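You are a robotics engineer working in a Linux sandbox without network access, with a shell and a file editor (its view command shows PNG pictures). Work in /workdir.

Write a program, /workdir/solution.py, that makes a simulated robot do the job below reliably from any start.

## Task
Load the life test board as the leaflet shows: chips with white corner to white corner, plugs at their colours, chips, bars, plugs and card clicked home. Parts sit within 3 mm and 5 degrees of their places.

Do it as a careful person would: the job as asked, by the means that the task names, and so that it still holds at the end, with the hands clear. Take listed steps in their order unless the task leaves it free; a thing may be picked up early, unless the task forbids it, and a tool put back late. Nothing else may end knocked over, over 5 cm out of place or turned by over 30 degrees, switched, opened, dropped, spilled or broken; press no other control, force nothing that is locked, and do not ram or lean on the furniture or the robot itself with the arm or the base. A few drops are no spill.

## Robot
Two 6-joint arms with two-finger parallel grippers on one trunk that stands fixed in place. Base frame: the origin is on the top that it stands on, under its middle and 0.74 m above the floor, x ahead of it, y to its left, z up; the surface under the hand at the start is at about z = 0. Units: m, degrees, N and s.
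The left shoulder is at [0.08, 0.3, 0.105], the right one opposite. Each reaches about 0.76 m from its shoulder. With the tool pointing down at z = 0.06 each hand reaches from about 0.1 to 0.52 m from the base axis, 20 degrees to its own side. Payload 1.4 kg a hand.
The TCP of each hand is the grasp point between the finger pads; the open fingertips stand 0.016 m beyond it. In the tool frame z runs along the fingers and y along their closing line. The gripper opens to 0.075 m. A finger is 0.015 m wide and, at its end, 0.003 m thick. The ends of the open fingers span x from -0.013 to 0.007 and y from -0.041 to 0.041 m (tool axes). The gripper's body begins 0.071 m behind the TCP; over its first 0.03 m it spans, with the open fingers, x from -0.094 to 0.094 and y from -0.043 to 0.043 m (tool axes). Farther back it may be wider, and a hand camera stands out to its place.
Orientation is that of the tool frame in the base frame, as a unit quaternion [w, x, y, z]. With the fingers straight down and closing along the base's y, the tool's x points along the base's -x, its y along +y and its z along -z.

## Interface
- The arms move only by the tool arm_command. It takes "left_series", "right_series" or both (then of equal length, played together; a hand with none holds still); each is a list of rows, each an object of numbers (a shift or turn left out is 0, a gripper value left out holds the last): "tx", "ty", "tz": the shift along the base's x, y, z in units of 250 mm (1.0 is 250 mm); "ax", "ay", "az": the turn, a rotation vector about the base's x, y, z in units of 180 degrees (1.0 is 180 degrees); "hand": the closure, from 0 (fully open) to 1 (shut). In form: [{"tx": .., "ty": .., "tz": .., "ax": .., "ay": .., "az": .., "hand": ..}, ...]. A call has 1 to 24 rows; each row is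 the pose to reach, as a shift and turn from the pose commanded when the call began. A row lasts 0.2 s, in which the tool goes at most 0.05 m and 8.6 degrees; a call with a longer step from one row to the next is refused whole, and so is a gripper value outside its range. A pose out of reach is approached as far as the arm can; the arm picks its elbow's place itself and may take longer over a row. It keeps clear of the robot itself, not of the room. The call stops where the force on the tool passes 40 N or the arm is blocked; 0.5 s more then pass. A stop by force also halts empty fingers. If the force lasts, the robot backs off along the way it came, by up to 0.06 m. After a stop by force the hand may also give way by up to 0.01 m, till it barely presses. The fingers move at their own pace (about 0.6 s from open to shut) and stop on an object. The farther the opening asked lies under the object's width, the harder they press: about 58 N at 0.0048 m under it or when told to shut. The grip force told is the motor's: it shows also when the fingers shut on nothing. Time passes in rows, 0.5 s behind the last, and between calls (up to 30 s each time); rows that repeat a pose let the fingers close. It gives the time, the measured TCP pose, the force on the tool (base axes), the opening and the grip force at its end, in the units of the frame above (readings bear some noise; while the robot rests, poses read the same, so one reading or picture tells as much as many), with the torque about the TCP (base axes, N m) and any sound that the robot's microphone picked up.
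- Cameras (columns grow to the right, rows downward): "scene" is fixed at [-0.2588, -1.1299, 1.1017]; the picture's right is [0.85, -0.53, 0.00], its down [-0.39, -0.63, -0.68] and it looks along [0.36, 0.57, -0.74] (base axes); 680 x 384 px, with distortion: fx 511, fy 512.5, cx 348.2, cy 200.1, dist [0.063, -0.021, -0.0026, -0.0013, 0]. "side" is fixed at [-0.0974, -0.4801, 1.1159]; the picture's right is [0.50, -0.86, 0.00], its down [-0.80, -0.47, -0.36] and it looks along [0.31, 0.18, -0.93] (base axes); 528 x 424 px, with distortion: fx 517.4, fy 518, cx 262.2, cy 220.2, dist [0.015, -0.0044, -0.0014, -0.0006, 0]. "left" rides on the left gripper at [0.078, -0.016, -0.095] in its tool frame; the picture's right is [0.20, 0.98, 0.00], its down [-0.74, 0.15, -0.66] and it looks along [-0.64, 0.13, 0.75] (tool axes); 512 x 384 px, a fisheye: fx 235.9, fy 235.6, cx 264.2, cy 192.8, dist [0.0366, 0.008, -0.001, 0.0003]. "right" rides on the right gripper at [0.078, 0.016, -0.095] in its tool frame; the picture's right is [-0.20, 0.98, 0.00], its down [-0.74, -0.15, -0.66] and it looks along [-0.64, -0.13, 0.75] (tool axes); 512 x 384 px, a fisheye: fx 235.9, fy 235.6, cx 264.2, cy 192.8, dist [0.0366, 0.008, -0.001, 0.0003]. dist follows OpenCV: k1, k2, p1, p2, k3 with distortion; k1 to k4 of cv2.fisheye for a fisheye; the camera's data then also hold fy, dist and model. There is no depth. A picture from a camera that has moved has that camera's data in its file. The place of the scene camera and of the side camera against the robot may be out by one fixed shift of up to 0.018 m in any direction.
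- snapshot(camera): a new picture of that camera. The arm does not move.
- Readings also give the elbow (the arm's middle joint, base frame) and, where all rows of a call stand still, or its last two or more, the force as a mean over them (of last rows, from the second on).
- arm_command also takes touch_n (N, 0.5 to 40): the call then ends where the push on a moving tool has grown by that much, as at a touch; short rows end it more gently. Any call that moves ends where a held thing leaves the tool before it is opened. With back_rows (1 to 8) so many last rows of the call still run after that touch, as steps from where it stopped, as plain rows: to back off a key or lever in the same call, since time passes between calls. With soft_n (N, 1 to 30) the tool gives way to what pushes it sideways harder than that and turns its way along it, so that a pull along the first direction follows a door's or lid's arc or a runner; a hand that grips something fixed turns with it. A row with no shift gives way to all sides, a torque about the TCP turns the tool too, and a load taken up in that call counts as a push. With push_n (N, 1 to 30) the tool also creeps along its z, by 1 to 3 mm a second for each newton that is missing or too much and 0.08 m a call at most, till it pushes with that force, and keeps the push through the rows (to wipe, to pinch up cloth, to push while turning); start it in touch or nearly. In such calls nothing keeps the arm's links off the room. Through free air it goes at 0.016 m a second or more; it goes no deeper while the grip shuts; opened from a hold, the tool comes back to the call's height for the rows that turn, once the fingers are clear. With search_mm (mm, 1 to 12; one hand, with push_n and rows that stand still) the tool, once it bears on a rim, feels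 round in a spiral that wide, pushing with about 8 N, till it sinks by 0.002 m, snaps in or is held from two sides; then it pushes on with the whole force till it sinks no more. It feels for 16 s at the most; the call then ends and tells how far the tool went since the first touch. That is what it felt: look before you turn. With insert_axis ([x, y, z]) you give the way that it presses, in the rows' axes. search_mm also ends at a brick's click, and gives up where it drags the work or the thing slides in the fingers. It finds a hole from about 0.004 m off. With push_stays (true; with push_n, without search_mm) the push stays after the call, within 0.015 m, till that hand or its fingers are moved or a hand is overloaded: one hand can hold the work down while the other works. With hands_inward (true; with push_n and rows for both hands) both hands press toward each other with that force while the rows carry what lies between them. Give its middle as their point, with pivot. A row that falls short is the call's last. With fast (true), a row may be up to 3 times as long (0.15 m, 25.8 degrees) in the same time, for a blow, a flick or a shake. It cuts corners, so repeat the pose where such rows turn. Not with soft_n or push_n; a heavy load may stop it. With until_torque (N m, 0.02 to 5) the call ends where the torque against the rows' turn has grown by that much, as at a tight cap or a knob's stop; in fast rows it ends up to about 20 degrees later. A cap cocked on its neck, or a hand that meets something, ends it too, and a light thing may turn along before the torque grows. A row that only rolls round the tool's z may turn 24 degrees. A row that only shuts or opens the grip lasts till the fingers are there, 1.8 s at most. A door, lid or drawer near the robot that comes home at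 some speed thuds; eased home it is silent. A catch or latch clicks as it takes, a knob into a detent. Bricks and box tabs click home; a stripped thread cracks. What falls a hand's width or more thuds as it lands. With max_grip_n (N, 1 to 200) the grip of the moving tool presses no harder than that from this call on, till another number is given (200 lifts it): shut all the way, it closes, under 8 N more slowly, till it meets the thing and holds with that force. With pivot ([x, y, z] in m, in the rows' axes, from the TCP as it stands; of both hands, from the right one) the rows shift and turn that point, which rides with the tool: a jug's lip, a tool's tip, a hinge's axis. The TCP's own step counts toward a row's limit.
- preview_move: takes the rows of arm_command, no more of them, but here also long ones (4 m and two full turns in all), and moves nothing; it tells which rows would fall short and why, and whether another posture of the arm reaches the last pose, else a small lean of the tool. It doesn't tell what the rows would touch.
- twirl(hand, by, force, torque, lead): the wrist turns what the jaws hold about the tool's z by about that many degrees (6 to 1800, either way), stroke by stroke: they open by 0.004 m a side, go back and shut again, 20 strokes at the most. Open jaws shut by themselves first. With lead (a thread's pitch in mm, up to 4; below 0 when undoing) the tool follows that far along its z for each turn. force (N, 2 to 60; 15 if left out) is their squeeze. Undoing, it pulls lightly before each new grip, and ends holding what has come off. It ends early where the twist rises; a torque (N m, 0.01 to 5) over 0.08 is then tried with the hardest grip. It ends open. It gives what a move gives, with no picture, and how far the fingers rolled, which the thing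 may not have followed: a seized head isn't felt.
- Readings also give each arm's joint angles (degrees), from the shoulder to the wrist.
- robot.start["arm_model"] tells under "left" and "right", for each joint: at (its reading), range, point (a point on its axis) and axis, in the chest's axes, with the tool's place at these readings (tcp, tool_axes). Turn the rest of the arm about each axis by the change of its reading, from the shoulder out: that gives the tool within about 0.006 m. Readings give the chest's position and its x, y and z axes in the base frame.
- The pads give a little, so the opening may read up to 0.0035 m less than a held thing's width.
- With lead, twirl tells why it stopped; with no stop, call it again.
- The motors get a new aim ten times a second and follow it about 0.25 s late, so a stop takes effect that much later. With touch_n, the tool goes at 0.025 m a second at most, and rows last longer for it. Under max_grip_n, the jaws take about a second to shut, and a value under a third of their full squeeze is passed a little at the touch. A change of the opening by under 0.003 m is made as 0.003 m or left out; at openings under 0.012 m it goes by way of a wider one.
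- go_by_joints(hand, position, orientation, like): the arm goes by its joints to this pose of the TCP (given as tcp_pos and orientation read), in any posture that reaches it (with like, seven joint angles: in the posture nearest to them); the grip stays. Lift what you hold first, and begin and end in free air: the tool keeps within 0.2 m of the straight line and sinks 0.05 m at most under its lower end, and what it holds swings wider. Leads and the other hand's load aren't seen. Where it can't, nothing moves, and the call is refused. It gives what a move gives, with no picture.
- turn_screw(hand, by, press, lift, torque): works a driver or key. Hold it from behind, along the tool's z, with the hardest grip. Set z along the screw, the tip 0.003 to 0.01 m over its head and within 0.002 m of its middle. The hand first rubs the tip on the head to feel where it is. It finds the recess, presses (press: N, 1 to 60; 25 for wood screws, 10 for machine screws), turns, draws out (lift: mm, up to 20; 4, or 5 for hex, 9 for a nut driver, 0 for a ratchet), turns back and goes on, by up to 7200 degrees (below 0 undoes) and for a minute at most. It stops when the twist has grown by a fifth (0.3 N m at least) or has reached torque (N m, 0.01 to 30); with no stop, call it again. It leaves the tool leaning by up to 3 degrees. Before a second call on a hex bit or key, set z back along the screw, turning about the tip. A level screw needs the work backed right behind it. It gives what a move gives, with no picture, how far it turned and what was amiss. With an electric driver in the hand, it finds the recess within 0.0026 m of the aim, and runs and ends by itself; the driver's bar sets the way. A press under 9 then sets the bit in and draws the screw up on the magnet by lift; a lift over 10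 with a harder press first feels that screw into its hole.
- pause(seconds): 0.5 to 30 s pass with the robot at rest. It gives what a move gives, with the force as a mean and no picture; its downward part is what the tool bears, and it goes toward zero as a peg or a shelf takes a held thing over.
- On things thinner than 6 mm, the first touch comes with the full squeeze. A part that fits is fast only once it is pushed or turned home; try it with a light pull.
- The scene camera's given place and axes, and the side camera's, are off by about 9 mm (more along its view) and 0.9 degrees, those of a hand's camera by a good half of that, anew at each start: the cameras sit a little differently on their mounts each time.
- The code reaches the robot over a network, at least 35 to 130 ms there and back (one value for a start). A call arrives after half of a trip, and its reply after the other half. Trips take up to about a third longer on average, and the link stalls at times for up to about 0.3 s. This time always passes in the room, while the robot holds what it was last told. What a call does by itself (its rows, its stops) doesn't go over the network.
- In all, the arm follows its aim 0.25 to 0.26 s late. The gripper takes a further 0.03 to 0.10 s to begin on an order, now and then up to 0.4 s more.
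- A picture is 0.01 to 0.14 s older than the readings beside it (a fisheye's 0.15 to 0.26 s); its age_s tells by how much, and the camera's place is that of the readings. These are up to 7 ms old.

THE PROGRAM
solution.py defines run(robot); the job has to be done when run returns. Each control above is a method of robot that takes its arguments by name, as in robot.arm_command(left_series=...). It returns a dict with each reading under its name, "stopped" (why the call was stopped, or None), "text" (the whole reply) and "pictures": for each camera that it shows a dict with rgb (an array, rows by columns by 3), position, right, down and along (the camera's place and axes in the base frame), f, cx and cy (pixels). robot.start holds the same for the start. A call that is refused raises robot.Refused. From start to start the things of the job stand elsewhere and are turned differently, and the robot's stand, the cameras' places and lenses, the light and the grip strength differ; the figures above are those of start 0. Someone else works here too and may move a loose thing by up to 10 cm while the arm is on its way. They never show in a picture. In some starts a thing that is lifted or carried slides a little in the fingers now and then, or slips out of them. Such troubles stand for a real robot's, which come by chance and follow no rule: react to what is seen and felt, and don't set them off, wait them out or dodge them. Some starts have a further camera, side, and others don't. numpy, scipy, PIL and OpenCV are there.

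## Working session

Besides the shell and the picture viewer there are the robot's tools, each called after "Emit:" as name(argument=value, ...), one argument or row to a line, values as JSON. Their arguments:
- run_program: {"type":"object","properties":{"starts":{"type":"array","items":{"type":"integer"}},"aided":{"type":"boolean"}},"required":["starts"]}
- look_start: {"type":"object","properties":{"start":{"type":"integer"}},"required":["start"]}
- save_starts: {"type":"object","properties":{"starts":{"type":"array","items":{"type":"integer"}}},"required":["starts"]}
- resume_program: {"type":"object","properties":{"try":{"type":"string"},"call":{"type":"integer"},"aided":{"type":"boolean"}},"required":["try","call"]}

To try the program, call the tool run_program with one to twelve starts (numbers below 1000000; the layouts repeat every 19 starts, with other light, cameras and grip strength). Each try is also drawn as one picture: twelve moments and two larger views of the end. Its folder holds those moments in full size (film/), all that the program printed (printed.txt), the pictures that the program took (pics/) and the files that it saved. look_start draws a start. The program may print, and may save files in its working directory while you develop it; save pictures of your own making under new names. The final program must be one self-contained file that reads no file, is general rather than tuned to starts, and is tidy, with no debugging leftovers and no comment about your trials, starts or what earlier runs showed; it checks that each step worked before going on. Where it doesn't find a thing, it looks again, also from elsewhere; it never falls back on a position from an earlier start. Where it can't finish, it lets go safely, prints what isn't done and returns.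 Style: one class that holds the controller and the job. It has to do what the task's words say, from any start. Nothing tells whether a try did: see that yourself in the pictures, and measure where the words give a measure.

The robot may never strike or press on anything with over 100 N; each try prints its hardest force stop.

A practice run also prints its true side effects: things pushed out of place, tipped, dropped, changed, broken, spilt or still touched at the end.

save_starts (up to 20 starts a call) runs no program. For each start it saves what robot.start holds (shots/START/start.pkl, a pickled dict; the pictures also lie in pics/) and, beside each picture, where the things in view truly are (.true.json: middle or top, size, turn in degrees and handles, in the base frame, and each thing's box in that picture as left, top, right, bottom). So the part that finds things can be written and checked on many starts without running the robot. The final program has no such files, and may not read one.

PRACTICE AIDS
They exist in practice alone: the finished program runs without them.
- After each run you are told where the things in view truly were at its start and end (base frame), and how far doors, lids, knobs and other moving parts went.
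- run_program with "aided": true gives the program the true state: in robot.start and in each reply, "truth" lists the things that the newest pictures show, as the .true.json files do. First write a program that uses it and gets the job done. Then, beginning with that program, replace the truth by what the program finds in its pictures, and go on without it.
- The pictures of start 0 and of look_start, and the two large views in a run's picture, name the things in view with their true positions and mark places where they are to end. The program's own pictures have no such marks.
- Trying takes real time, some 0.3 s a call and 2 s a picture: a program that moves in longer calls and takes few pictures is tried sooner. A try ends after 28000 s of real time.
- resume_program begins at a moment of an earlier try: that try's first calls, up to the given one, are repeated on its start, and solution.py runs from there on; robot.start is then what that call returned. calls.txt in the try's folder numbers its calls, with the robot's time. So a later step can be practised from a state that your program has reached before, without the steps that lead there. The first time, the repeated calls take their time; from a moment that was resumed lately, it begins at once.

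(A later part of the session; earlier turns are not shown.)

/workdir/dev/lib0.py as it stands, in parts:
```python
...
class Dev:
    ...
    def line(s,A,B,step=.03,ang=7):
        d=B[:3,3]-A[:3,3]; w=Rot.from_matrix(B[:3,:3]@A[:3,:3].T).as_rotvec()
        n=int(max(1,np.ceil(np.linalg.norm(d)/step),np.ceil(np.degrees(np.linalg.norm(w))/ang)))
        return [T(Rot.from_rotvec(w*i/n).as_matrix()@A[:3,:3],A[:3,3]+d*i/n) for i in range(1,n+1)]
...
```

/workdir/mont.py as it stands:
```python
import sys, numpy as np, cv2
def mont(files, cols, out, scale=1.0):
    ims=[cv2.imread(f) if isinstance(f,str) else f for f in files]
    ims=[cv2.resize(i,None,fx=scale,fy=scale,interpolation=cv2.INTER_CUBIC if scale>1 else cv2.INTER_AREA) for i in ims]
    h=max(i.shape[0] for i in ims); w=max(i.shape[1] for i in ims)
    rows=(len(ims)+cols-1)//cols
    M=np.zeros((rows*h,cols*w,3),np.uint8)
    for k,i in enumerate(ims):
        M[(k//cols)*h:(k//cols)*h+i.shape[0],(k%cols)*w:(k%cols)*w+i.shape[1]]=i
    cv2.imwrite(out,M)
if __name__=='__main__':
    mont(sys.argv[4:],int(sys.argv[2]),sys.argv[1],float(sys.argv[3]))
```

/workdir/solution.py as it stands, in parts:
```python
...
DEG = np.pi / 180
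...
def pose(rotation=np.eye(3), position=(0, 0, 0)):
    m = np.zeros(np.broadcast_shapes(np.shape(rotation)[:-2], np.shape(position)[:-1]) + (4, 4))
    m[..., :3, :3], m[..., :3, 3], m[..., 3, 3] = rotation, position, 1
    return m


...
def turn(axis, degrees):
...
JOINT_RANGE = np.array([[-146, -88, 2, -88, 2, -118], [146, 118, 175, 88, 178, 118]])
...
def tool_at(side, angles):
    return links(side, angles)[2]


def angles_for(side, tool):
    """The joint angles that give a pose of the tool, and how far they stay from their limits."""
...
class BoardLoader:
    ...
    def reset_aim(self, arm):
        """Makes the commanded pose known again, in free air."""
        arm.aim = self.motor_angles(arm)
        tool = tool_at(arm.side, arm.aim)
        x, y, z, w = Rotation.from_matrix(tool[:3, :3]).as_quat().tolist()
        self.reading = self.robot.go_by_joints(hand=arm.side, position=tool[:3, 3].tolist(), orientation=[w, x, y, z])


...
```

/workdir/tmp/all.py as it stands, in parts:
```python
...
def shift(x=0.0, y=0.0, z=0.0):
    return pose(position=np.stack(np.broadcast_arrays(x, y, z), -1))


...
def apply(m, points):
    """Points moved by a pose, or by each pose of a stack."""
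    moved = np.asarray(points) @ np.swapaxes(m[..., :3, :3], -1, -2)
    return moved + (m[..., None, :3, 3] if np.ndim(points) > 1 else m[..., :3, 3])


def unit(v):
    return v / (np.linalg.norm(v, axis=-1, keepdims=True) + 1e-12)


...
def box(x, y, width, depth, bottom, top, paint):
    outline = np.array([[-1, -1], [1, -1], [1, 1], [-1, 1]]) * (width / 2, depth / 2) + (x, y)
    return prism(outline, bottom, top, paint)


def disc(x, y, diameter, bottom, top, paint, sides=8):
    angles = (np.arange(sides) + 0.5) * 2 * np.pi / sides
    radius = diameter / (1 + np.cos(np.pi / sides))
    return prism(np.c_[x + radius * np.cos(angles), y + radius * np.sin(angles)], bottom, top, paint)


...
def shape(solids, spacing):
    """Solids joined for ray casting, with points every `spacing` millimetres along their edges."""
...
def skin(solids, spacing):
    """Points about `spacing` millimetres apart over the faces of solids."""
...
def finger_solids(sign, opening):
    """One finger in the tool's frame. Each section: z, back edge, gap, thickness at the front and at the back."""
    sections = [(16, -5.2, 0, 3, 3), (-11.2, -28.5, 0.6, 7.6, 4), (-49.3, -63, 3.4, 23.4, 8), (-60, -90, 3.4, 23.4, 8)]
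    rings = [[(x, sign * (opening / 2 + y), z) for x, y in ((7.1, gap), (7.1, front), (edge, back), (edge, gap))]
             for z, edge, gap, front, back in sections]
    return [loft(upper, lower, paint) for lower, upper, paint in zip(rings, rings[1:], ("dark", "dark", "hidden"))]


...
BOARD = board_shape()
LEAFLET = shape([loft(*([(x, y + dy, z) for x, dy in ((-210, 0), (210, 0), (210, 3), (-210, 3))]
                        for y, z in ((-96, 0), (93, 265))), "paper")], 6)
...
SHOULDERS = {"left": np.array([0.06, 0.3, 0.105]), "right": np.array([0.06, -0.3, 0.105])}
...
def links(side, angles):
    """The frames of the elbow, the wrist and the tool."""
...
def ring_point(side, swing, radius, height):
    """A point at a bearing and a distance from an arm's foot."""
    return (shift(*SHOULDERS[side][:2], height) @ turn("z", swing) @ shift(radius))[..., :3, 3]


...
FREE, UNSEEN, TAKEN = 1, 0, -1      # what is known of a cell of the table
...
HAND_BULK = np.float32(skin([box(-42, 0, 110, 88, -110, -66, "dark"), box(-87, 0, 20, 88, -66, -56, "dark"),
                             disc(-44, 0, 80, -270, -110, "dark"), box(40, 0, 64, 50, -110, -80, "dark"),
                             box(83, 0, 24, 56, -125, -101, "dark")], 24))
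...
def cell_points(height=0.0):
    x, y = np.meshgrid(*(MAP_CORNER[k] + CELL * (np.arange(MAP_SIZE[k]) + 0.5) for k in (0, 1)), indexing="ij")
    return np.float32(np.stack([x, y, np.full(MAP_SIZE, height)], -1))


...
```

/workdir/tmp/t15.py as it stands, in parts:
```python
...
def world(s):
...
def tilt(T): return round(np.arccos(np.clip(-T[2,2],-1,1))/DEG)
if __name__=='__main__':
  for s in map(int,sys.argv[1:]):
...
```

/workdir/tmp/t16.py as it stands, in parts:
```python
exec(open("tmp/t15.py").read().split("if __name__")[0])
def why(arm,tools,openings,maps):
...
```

```bash
cd /workdir && cat > tmp/t17.py <<'E'
exec(open("tmp/t15.py").read().split("if __name__")[0])
def top(J,s,sc=560,cen=None,size=(560,480)):
    c=J.board[:2,3] if cen is None else cen
    im=np.full((size[1],size[0],3),235,np.uint8)
    def px(p): p=np.atleast_2d(p);return np.c_[size[0]/2-(p[:,1]-c[1])*sc,size[1]/2-(p[:,0]-c[0]-.06)*sc].round().astype(np.int32)
    def poly(pts,col): cv2.fillConvexPoly(im,cv2.convexHull(px(pts)),col[::-1])
    if J.leaflet is not None: poly(apply(J.leaflet,LEAFLET.corners),(200,200,160));cv2.line(im,*map(tuple,px(apply(J.leaflet,np.array([[-.21,-.096,0],[.21,-.096,0]])))),(0,0,0),2)
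    for so in BOARD.solids: poly(apply(J.board,so.corners),PCOL.get(so.paint,(255,255,255)))
    g=cell_points()[J.ground==TAKEN]
    for u in px(g): cv2.circle(im,tuple(u),1,(60,60,60),-1)
    for p in J.parts:
        for so in p.kind.shape.solids:
            if so.paint in PCOL: poly(apply(p.place,so.corners),PCOL[so.paint] if so.paint!='white' else (120,220,255))
    for sh in SHOULDERS.values():
        cv2.circle(im,tuple(px(sh)[0]),int(.035*sc),(0,0,0),2);cv2.circle(im,tuple(px(sh)[0]),int(.466*sc),(150,150,150),1);cv2.circle(im,tuple(px(sh)[0]),int(.14*sc),(150,150,150),1)
    cv2.circle(im,tuple(px(np.zeros(2))[0]),int(.048*sc),(0,0,0),-1)
    cv2.putText(im,str(s),(5,20),0,.7,(0,0,0),2);return im
if __name__=='__main__':
    ims=[top(world(s),s) for s in map(int,sys.argv[1:])]
    cv2.imwrite('tmp/v.png',np.vstack([np.hstack(ims[i:i+3]) for i in range(0,len(ims),3)]))
E
python tmp/t17.py 2 3 5 6 8 10 12 13 15
```

```text
(no output)
```

View /workdir/tmp/v.png

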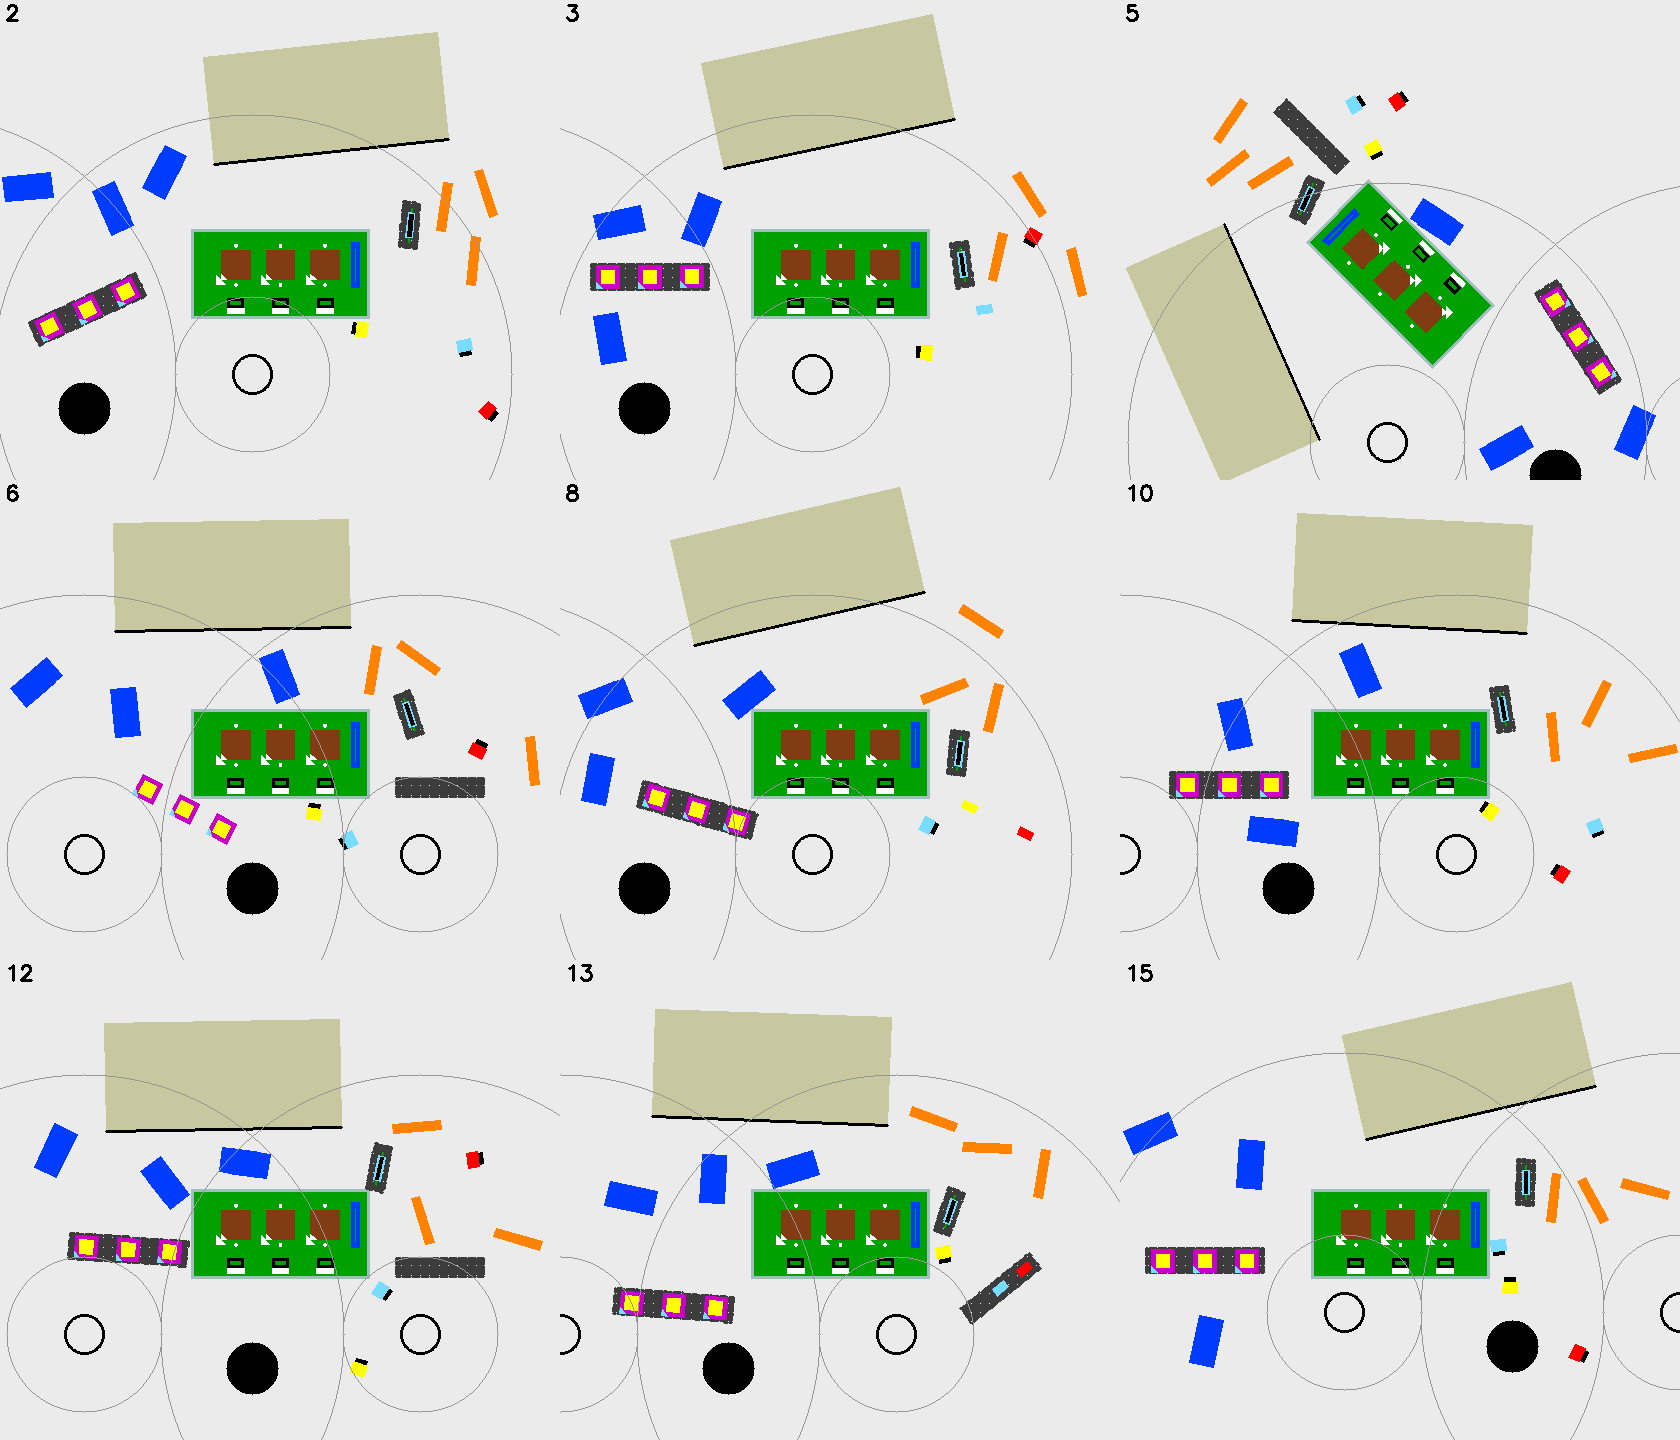

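```bash
cd /workdir && tail -30 runs/007_start12/solution.py; python - <<'E'
import pickle
P=pickle.load(open('runs/007_start12/prev.pkl','rb'))
print(type(P),len(P))
it=list(P.items()) if isinstance(P,dict) else P
for x in it[:3]: print(str(x)[:900])
E
```

```text
        return [dict(zip(['tx','ty','tz','ax','ay','az'],map(float,np.r_[(M[:3,3]-C[:3,3])/.25,Rot.from_matrix(M[:3,:3]@C[:3,:3].T).as_rotvec()/np.pi]))) for M in poses]
    out=[]
    rs=np.arange(.22,.03,-.01)
    first=True
    for z in (.02,.045,.09,.14):
        for roll in (0,30,60,90,-90):
            for pitch in (-30,-15,0,15,35):
                P=[tool((.06+r,-.3,z),roll,pitch) for r in rs]
                try: r=robot.preview_move(right_series=rows(R,P))
                except Exception as e: print('ERR',e);continue
                if first: print({k:v for k,v in r.items() if k!='pictures'}); first=False
                out.append((z,roll,pitch,rs,r['text']))
    pickle.dump(out,open('prev.pkl','wb'))
    res=[]
    for hand in (1,):
      for pitch,lean in ((0,0),(20,0),(35,0),(45,0),(55,0),(65,0),(-20,0),(-35,0),(-45,0),(-55,0),(0,20),(0,40),(0,55),(0,-40)):
        rr={-55:.16,-45:.18,-35:.2,-20:.25}.get(pitch,.36 if pitch<40 else .46)
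        a=-68
        p=np.array([.06+rr*np.cos(np.radians(a)),-.3+rr*np.sin(np.radians(a)),.075])
        M=tool(p,a,pitch,lean);M2=M.copy();M2[2,3]=0.0
        if not(ok(ik(R,M)) and ok(ik(R,M2))): print('skip',pitch,lean,ik(R,M),ik(R,M2));continue
        d.goj(R,M,hand=hand)
        d.play(R,d.line(M,M2,.004),touch_n=4)
        P=d.pose(R)
        res.append((pitch,lean,P,d.r['right_wrist_force'],d.r['right_ft_torque']))
        print(pitch,lean,'z',P[2,3].round(4),'down in tool',(-P[2,:3]).round(3),d.r['right_wrist_force'],d.r['right_ft_torque'])
        d.snap(R,'touch');d.snap('scene','touch')
        d.go(R,M)
    pickle.dump(res,open('res.pkl','wb'))
    d.save()
<class 'list'> 100
(0.02, 0, -30, array([0.22, 0.21, 0.2 , 0.19, 0.18, 0.17, 0.16, 0.15, 0.14, 0.13, 0.12,
       0.11, 0.1 , 0.09, 0.08, 0.07, 0.06, 0.05, 0.04]), "right hand would fall short: row 13, 14, 15, 16, 17, 18, 19 (row 13: the arm would meet the robot's body; short by 0.004 m and 0.0 degrees; no clear posture reaches the last pose from here)")
(0.02, 0, -15, array([0.22, 0.21, 0.2 , 0.19, 0.18, 0.17, 0.16, 0.15, 0.14, 0.13, 0.12,
       0.11, 0.1 , 0.09, 0.08, 0.07, 0.06, 0.05, 0.04]), "right hand would fall short: row 10, 11, 12, 13, 14, 15, 16, 17, 18, 19 (row 10: the arm would meet the robot's body; short by 0.004 m and 0.0 degrees; no clear posture reaches the last pose from here)")
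(0.02, 0, 0, array([0.22, 0.21, 0.2 , 0.19, 0.18, 0.17, 0.16, 0.15, 0.14, 0.13, 0.12,
       0.11, 0.1 , 0.09, 0.08, 0.07, 0.06, 0.05, 0.04]), "right hand would fall short: row 7, 8, 9, 10, 11, 12, 13, 14, 15, 16, 17, 18, 19 (row 7: the arm would meet the robot's body; short by 0.005 m and 0.0 degrees; no clear posture reaches the last pose from here)")
```

```bash
cd /workdir && cat > mk.sh <<'E'
#!/bin/bash
# mk.sh [dev file]: builds solution.py
cd /workdir; cat src/[a-y]_*.py > solution.py
if [ -n "$1" ]; then cat "$1" >> solution.py; else cat src/z_*.py >> solution.py; fi
python -m py_compile solution.py
E
chmod +x mk.sh; cat > dev/e9.py <<'E'
import pickle,re
def run(robot):
    J=BoardLoader(robot);a=J.arms[1];J.reset_aim(a);rng=np.random.default_rng(1);out=[]
    start=tool_at('right',a.aim)
    def prev(tools):
        mv=np.c_[(tools[:,:3,3]-start[:3,3])/.25,Rotation.from_matrix(tools[:,:3,:3]@start[:3,:3].T).as_rotvec()/np.pi]
        try: return robot.preview_move(right_series=[dict(zip(("tx","ty","tz","ax","ay","az"),m)) for m in mv.tolist()])['text']
        except Exception as e: return 'ERR'+str(e)
    n=0
    while n<500:
        rs=np.linspace(.2,.03,24);sw=rng.choice([0,0,-60,60,110])
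        T=pose(position=ring_point('right',sw,rs,rng.uniform(.005,.1)))@turn('z',sw+rng.uniform(-180,180))@turn('y',180-rng.uniform(-42,52))
        q,st=angles_for('right',T);ok=np.minimum(q-JOINT_RANGE[0],JOINT_RANGE[1]-q).min(-1)>1
        if not ok[:8].all(): continue
        n+=1;out.append(('foot',T,ok,prev(T)))
    n=0
    while n<300:
        b=rng.uniform(-170,50);rs=np.linspace(.22,.03,24)
        T=pose(position=np.c_[rs*np.cos(b*DEG),rs*np.sin(b*DEG),np.full(24,rng.uniform(.005,.15))])@turn('z',rng.uniform(-180,180))@turn('y',180-rng.uniform(-42,52))
        q,st=angles_for('right',T);ok=(np.minimum(q-JOINT_RANGE[0],JOINT_RANGE[1]-q).min(-1)>1)&(st>0)
        if not ok[:12].all(): continue
        n+=1;out.append(('mast',T,ok,prev(T)))
    pickle.dump(out,open('prev.pkl','wb'))
E
./mk.sh dev/e9.py
```

```text
(no output)
```

Emit:
run_program(
  starts=[12],
)

```text
start 12: the program ran to its end; ended at 75 s after 801 calls; force stops 0; side effects: none; picture: runs/011_start12/film.png
truly, at the start (base frame, m): heat sink middle [0.389, 0.351, 0.013], turned -115.0 degrees; heat sink middle [0.331, 0.156, 0.013], turned 128.0 degrees; heat sink middle [0.367, 0.014, 0.013], turned -8.0 degrees; ceramic chip middle [0.217, 0.297, 0.017], turned -94.0 degrees; clamp bar middle [0.264, -0.304, 0.006], turned -73.0 degrees; red load plug middle [0.373, -0.398, 0.007], turned -171.0 degrees; ceramic chip middle [0.212, 0.222, 0.017], turned -94.0 degrees; clamp bar middle [0.431, -0.294, 0.006], turned -176.0 degrees; yellow load plug middle [0.002, -0.191, 0.007], turned -109.0 degrees; ceramic chip middle [0.208, 0.148, 0.017], turned -94.0 degrees; clamp bar middle [0.231, -0.474, 0.006], turned 164.0 degrees; white load plug middle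 [0.137, -0.232, 0.007], turned 147.0 degrees; pattern card middle [0.357, -0.227, 0.032], turned -102.0 degrees; card block middle [0.358, -0.226, 0.007], turned -102.0 degrees; chip stand middle [0.212, 0.222, 0.006], turned -94.0 degrees; plug carrier middle [0.18, -0.335, 0.005], turned -90.0 degrees
truly, at the end (base frame, m): heat sink middle [0.389, 0.351, 0.013], turned -115.0 degrees; heat sink middle [0.331, 0.156, 0.013], turned 128.0 degrees; heat sink middle [0.367, 0.014, 0.013], turned -8.0 degrees; ceramic chip middle [0.217, 0.297, 0.017], turned -94.0 degrees; clamp bar middle [0.264, -0.304, 0.006], turned -73.0 degrees; red load plug middle [0.373, -0.398, 0.007], turned -171.0 degrees; ceramic chip middle [0.212, 0.222, 0.017], turned -94.0 degrees; clamp bar middle [0.431, -0.294, 0.006], turned -176.0 degrees; yellow load plug middle [0.002, -0.191, 0.007], turned -109.0 degrees; ceramic chip middle [0.208, 0.148, 0.017], turned -94.0 degrees; clamp bar middle [0.231, -0.474, 0.006], turned 164.0 degrees; white load plug middle [0.137, -0.232, 0.007], turned 147.0 degrees; pattern card middle [0.357, -0.227, 0.032], turned -102.0 degrees; card block middle [0.358, -0.226, 0.007], turned -102.0 degrees; chip stand middle [0.212, 0.222, 0.006], turned -94.0 degrees; plug carrier middle [0.18, -0.335, 0.005], turned -90.0 degrees
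```

```bash
cd /workdir && cat > tmp/t18.py <<'E'
exec(open("pre.py").read());import re,collections
P=pickle.load(open('runs/011_start12/prev.pkl','rb'))
C=collections.Counter();D=[]
for k,T,ok,txt in P:
    m=re.search(r'\(row (\d+): ([^;]*); short by ([\d.]+) m',txt)
    C[k,m.group(2) if m else txt[:60]]+=1
    if m and 'meet' in m.group(2):
        i=int(m.group(1))-1
        if i>0 and ok[:i+1].all():
            d=unit(T[0,:3,3]-T[-1,:3,3]);D.append((k,pose(T[i,:3,:3],T[i,:3,3]+d*float(m.group(3))),m.group(2)))
print(C)
pickle.dump(D,open('tmp/bound.pkl','wb'))
if __name__=='__main__':
  for kind in('foot','mast'):
    T=np.array([d[1] for d in D if d[0]==kind]);print(kind,len(T))
    c=SHOULDERS['right'][:2] if kind=='foot' else np.zeros(2)
    q=angles_for('right',T)[0]
    pts=apply(T,HAND_BULK);r=np.linalg.norm(pts[...,:2]-c,axis=-1);j=r.argmin(1)
    for n in range(0,len(T),len(T)//36): print(f"r_tcp {np.linalg.norm(T[n,:2,3]-c)*1000:.0f} z {T[n,2,3]*1000:.0f} min bulk r {r[n].min()*1000:.0f} at {HAND_BULK[j[n]]*1000} z {pts[n,j[n],2]*1000:.0f}",q[n].round())
E
python tmp/t18.py
```

```text
Counter({('foot', "the arm would meet the robot's body"): 481, ('mast', "the arm would meet the robot's body"): 261, ('mast', 'joint 6 at its end (1 is at the shoulder)'): 16, ('foot', 'joint 6 at its end (1 is at the shoulder)'): 15, ('mast', 'joint 4 at its end (1 is at the shoulder)'): 15, ('mast', 'every row is in reach'): 6, ('foot', 'joint 4 at its end (1 is at the shoulder)'): 3, ('foot', 'joint 4, 6 at its end (1 is at the shoulder)'): 1, ('mast', 'the arm would meet the other arm'): 1, ('mast', 'joint 4, 6 at its end (1 is at the shoulder)'): 1})
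foot 384
r_tcp 148 z 35 min bulk r 30 at [ -28.087  -38.417 -270.   ] z 270 [-43. -52. 157.  48. 114.  39.]
r_tcp 114 z 84 min bulk r 76 at [ 13. -44. -66.] z 150 [-37. -16. 135.  78.  76.  40.]
r_tcp 168 z 51 min bulk r 120 at [  13.  -44. -110.] z 154 [-100.   -9.  141.   62.   64.   60.]
r_tcp 172 z 32 min bulk r 125 at [-20.   44.  -79.2] z 101 [ 91. -13. 143.  56. 107. -70.]
r_tcp 79 z 18 min bulk r 25 at [  71.  -28. -101.] z 129 [-19. -21. 149.  61.  86.  21.]
r_tcp 142 z 22 min bulk r 61 at [  95.  -28. -101.] z 133 [ -2.  -7. 137.  57.  90.   4.]
r_tcp 119 z 47 min bulk r 27 at [ -28.087  -38.417 -270.   ] z 304 [  9. -50. 151.  59. 105.  36.]
r_tcp 148 z 14 min bulk r 76 at [  95.  -28. -125.] z 138 [-69. -16. 144.  51.  91.  35.]
r_tcp 164 z 53 min bulk r 118 at [ 13. -44. -66.] z 115 [-101.   -4.  139.   64.   63.   53.]
r_tcp 161 z 32 min bulk r 64 at [ -34.452   38.417 -270.   ] z 269 [-20. -42. 155.  46.  59. -54.]
r_tcp 141 z 37 min bulk r 84 at [ 13. -44. -88.] z 104 [ 22. -32. 148.  62. 123.  86.]
r_tcp 129 z 74 min bulk r 85 at [-42.   44.  -83.6] z 167 [  48.  -29.  137.   79.   67. -107.]
r_tcp 130 z 26 min bulk r 44 at [  13.  -44. -110.] z 100 [ 94. -49. 159.  58. 129.  70.]
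r_tcp 173 z 40 min bulk r 87 at [-97.     44.    -85.556] z 101 [ -33.  -30.  150.   57.  103. -104.]
r_tcp 163 z 39 min bulk r 89 at [-77.  44. -66.] z 92 [  25.  -30.  148.   60.   99. -100.]
r_tcp 98 z 81 min bulk r 68 at [  95.   28. -101.] z 219 [-27.   3. 131.  83. 104. -18.]
r_tcp 93 z 45 min bulk r 60 at [  95.   28. -101.] z 182 [ 35.   4. 137.  73. 104. -19.]
r_tcp 170 z 24 min bulk r 49 at [ -97.  -44. -110.] z 73 [-43. -41. 164.  49.  62. 106.]
r_tcp 115 z 35 min bulk r 34 at [  95.  -28. -101.] z 150 [ -5. -13. 139.  63.  89.   8.]
r_tcp 133 z 66 min bulk r 57 at [  13.   44. -110.] z 152 [-80. -45. 146.  64.  61. -63.]
r_tcp 141 z 78 min bulk r 28 at [ -59.913  -38.417 -235.714] z 281 [-24. -59. 152.  61. 131.  53.]
r_tcp 137 z 58 min bulk r 47 at [ -59.913   38.417 -235.714] z 276 [ 29. -50. 152.  61.  52. -64.]
r_tcp 115 z 68 min bulk r 76 at [ 13.  44. -66.] z 135 [ 24. -22. 138.  72.  96. -41.]
r_tcp 146 z 47 min bulk r 104 at [ 13.  44. -66.] z 114 [ 84. -15. 139.  64.  99. -51.]
r_tcp 123 z 62 min bulk r 78 at [ 13.  44. -66.] z 128 [ 17. -28. 140.  68.  90. -50.]
r_tcp 180 z 99 min bulk r 28 at [  95.  -28. -125.] z 146 [  5. -46. 142.  50.  99.  13.]
r_tcp 149 z 39 min bulk r 91 at [  13.   44. -110.] z 142 [ 60. -29. 145.  56.  78. -57.]
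r_tcp 153 z 71 min bulk r 54 at [ -34.452   38.417 -270.   ] z 313 [-18. -45. 146.  57.  62. -50.]
r_tcp 157 z 43 min bulk r 81 at [-64.  -44.  -83.6] z 90 [-45. -28. 153.  59.  64.  81.]
r_tcp 135 z 35 min bulk r 86 at [ 13.     44.    -85.556] z 113 [ -2. -32. 147.  61.  74. -76.]
r_tcp 148 z 26 min bulk r 101 at [  95.   28. -101.] z 154 [ 83.   1. 134.  62. 102. -33.]
r_tcp 183 z 10 min bulk r 9 at [ -28.087  -38.417 -270.   ] z 217 [ 13. -56. 169.  25. 110.  21.]
r_tcp 104 z 53 min bulk r 21 at [  95.  -28. -101.] z 167 [ 53. -17. 138.  68.  88.  10.]
r_tcp 78 z 12 min bulk r 31 at [  95.  -28. -101.] z 145 [ 37.   1. 143.  62.  83.  14.]
r_tcp 143 z 47 min bulk r 85 at [ 13. -44. -88.] z 104 [-28. -29. 147.  67. 131.  98.]
r_tcp 143 z 11 min bulk r 87 at [-77.  44. -66.] z 90 [   4.  -25.  149.   60.   79. -110.]
r_tcp 138 z 74 min bulk r 85 at [-64.  -44.  -83.6] z 169 [ 56. -30. 137.  77. 101. 108.]
r_tcp 125 z 24 min bulk r 58 at [  95.  -28. -101.] z 148 [-71.  -1. 135.  62.  86.  14.]
r_tcp 141 z 6 min bulk r 28 at [  95.  -28. -125.] z 106 [-61. -29. 153.  44.  95.  22.]
mast 147
r_tcp 60 z 143 min bulk r 3 at [ -97.       7.333 -110.   ] z 278 [ 91.  -7. 107.  67.  77. -43.]
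r_tcp 90 z 95 min bulk r 3 at [  87.      18.667 -125.   ] z 218 [ 77.  -7. 117.  69.  91. 101.]
r_tcp 66 z 91 min bulk r 7 at [ 13.  44. -66.] z 142 [100.  -5. 117.  62. 120.  78.]
r_tcp 95 z 56 min bulk r 40 at [-97.  44. -56.] z 162 [ 75.  14. 107.  50.  50. -77.]
r_tcp 75 z 85 min bulk r 1 at [ 72.   5. -80.] z 162 [ 81.  -5. 118.  68.  92. 109.]
r_tcp 150 z 101 min bulk r 14 at [  95.       9.333 -105.   ] z 138 [ 83.   2. 109.  74. 122.  99.]
r_tcp 93 z 63 min bulk r 53 at [ 13.  44. -66.] z 130 [ 77.  15. 104.  68.  86.  31.]
r_tcp 90 z 29 min bulk r 46 at [  71.  -28. -125.] z 162 [ 78.  21. 104.  55.  82.  92.]
r_tcp 88 z 37 min bulk r 41 at [  71.   28. -125.] z 168 [ 76.   3. 123.  56.  86.  63.]
r_tcp 93 z 26 min bulk r 32 at [-97.  44. -56.] z 130 [ 74.  14. 113.  47.  53. -81.]
r_tcp 79 z 8 min bulk r 2 at [ 50.667 -25.    -80.   ] z 63 [ 91.  17. 112.  52. 112.  91.]
r_tcp 91 z 71 min bulk r 41 at [-20.   44.  -79.2] z 146 [ 86. -11. 133.  21.  92.   3.]
r_tcp 72 z 96 min bulk r 4 at [ 13.     34.222 -70.889] z 135 [ 99. -10. 129.  20. 114.  25.]
r_tcp 79 z 88 min bulk r 33 at [-20.   44.  -79.2] z 168 [87. 12. 99. 67. 90. -7.]
r_tcp 41 z 100 min bulk r 5 at [-97.    -14.667 -80.667] z 220 [ 90. -14. 124.  48.  67. -44.]
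r_tcp 125 z 97 min bulk r 6 at [  62.857  -10.714 -110.   ] z 141 [ 91.  10. 102.  79. 128. 108.]
r_tcp 55 z 59 min bulk r 10 at [-97.      4.889 -80.667] z 176 [ 86.  -9. 128.  44.  66. -54.]
r_tcp 177 z 15 min bulk r 1 at [ -52.152   35.202 -270.   ] z 228 [ 90.  18. 122.  64. 106. -32.]
r_tcp 115 z 68 min bulk r 6 at [ -97.     -36.667 -110.   ] z 167 [ 95.  -1. 120.  63.  96. -69.]
r_tcp 54 z 134 min bulk r 7 at [  13.   44. -110.] z 243 [89. 15. 86. 79. 90. 17.]
r_tcp 51 z 83 min bulk r 5 at [-97.    11.   -59.75] z 187 [ 85. -14. 128.  41.  66. -43.]
r_tcp 91 z 78 min bulk r 32 at [  71.   28. -101.] z 182 [ 80. -13. 127.  65.  87.  98.]
r_tcp 141 z 16 min bulk r 73 at [-42.   44.  -83.6] z 59 [ 78.  32. 106.  78.  87.   4.]
r_tcp 110 z 11 min bulk r 63 at [-42.   44.  -83.6] z 101 [ 81.   8. 122.  38.  86. -19.]
r_tcp 54 z 118 min bulk r 20 at [ 50.667  25.    -90.   ] z 209 [86. 15. 89. 76. 90. 34.]
r_tcp 87 z 76 min bulk r 38 at [-20.   44.  -79.2] z 150 [ 88. -15. 134.  23.  97.   9.]
r_tcp 89 z 19 min bulk r 5 at [  95.   28. -101.] z 133 [ 76.  24. 102.  60.  84.  47.]
r_tcp 154 z 74 min bulk r 21 at [  95.       9.333 -105.   ] z 124 [ 82.  12. 103.  50. 113.  55.]
r_tcp 96 z 53 min bulk r 51 at [-64.   44.  -96.8] z 169 [ 82. -10. 132.  30.  87.  -5.]
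r_tcp 76 z 60 min bulk r 5 at [-97.      4.889 -80.667] z 163 [ 87.   6. 112.  61.  75. -87.]
r_tcp 117 z 92 min bulk r 31 at [-97.  44. -56.] z 143 [ 90.  19.  91.  72.  93. -67.]
r_tcp 85 z 24 min bulk r 36 at [  95.   28. -101.] z 151 [ 71.  20. 111.  62.  76.  46.]
r_tcp 92 z 62 min bulk r 48 at [ 13.  44. -66.] z 128 [ 81.  -6. 125.  61.  90.  72.]
r_tcp 84 z 59 min bulk r 27 at [  13.   44. -110.] z 164 [ 88.  -5. 123.  60. 102.  81.]
r_tcp 165 z 65 min bulk r 33 at [ -97.   44. -110.] z 97 [ 95.  30.  94.  66. 125. -73.]
r_tcp 207 z 18 min bulk r 175 at [  95.  -28. -101.] z 152 [ 18. -12. 152.  51.  62.  67.]
r_tcp 60 z 78 min bulk r 3 at [  13.  -44. -110.] z 180 [ 92.  15.  97.  72. 106. 104.]
```

```bash
cd /workdir && cat > tmp/t19.py <<'E'
exec(open("pre.py").read())
D=pickle.load(open('tmp/bound.pkl','rb'))
T=np.array([d[1] for d in D if d[0]=='foot']);q=angles_for('right',T)[0]
el,wr,_=links('right',q);sh=(shift(*SHOULDERS['right'])@turn('z',q[:,0])@shift(.02))[:,:3,3]
def seg(p,a,b):
    a=np.broadcast_to(a,(len(p),3))[:,None];b=np.broadcast_to(b,(len(p),3))[:,None];w=b-a
    s=np.clip(((p-a)*w).sum(-1)/(w*w).sum(-1),0,1);return np.linalg.norm(p-a-s[...,None]*w,axis=-1).min(1)*1000
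H=dict(housing=[box(-42,0,110,88,-110,-66,'dark')],cam=[box(83,0,24,56,-125,-101,'dark')],wrist=[disc(-44,0,80,-270,-110,'dark')],fing=finger_solids(1,75)+finger_solids(-1,75))
F={}
foot=np.r_[SHOULDERS['right'][:2],0]
for n,s in H.items():
    p=apply(T,skin(s,10));F[n+'-foot']=seg(p,foot,foot+(0,0,.06));F[n+'-sh']=seg(p,sh,sh+1e-6);F[n+'-up']=seg(p,sh+.3*(el[:,:3,3]-sh),el[:,:3,3])
for n,f in F.items(): print(n,np.percentile(f,[0,2,10,25,50,75]).round())
A=np.array(list(F.values())).T;t0=np.percentile(A,2,axis=0)
r=least_squares(lambda t:np.r_[(A-t).min(1),(t-t0)*.01],t0,loss='soft_l1');res=(A-r.x).min(1)
print(dict(zip(F,r.x.round())),np.bincount((A-r.x).argmin(1),minlength=12));print(np.percentile(res,[0,5,25,50,75,95,100]))
E
python tmp/t19.py
```

```text
housing-foot [ 50.  68.  83.  93. 109. 123.]
housing-sh [25. 43. 54. 65. 72. 89.]
housing-up [ 73.  82.  86.  94. 106. 121.]
cam-foot [ 28.  44.  78. 106. 134. 167.]
cam-sh [ 19.  27.  46.  66.  96. 135.]
cam-up [ 15.  25.  40.  57. 102. 145.]
wrist-foot [ 70.  97. 118. 130. 147. 166.]
wrist-sh [ 41.  57.  80.  89. 105. 124.]
wrist-up [ 77.  94. 105. 111. 119. 131.]
fing-foot [ 29.  51.  64.  75.  83. 100.]
fing-sh [45. 47. 48. 52. 64. 88.]
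fing-up [ 64.  72.  89. 103. 120. 141.]
{'housing-foot': 67.0, 'housing-sh': 43.0, 'housing-up': 74.0, 'cam-foot': 31.0, 'cam-sh': 33.0, 'cam-up': 44.0, 'wrist-foot': 91.0, 'wrist-sh': 57.0, 'wrist-up': 111.0, 'fing-foot': 43.0, 'fing-sh': 50.0, 'fing-up': 66.0} [  2   0   0   0  28  93   0   0 174   0  86   1]
[-34.312 -17.534  -4.919  -0.153   6.905  20.676  52.295]
```

```bash
cd /workdir && ls runs/007_start12/pics | head -40; python - <<'E'
import cv2,numpy as np
a=cv2.imread('shots/12/pics/000_scene.png');b=cv2.imread('shots/11/pics/000_scene.png')
cv2.imwrite('tmp/v.png',np.vstack([cv2.resize(x,None,fx=2,fy=2,interpolation=cv2.INTER_CUBIC) for x in (a,b)]))
E
```

```text
000_left.json
000_left.png
000_right.json
000_right.png
000_scene.json
000_scene.png
000_side.json
000_side.png
108_right.json
108_right.png
109_scene.json
109_scene.png
114_right.json
114_right.png
115_scene.json
115_scene.png
120_right.json
120_right.png
121_scene.json
121_scene.png
126_right.json
126_right.png
127_scene.json
127_scene.png
132_right.json
132_right.png
133_scene.json
133_scene.png
137_right.json
137_right.png
138_scene.json
138_scene.png
143_right.json
143_right.png
144_scene.json
144_scene.png
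149_right.json
149_right.png
150_scene.json
150_scene.png
```

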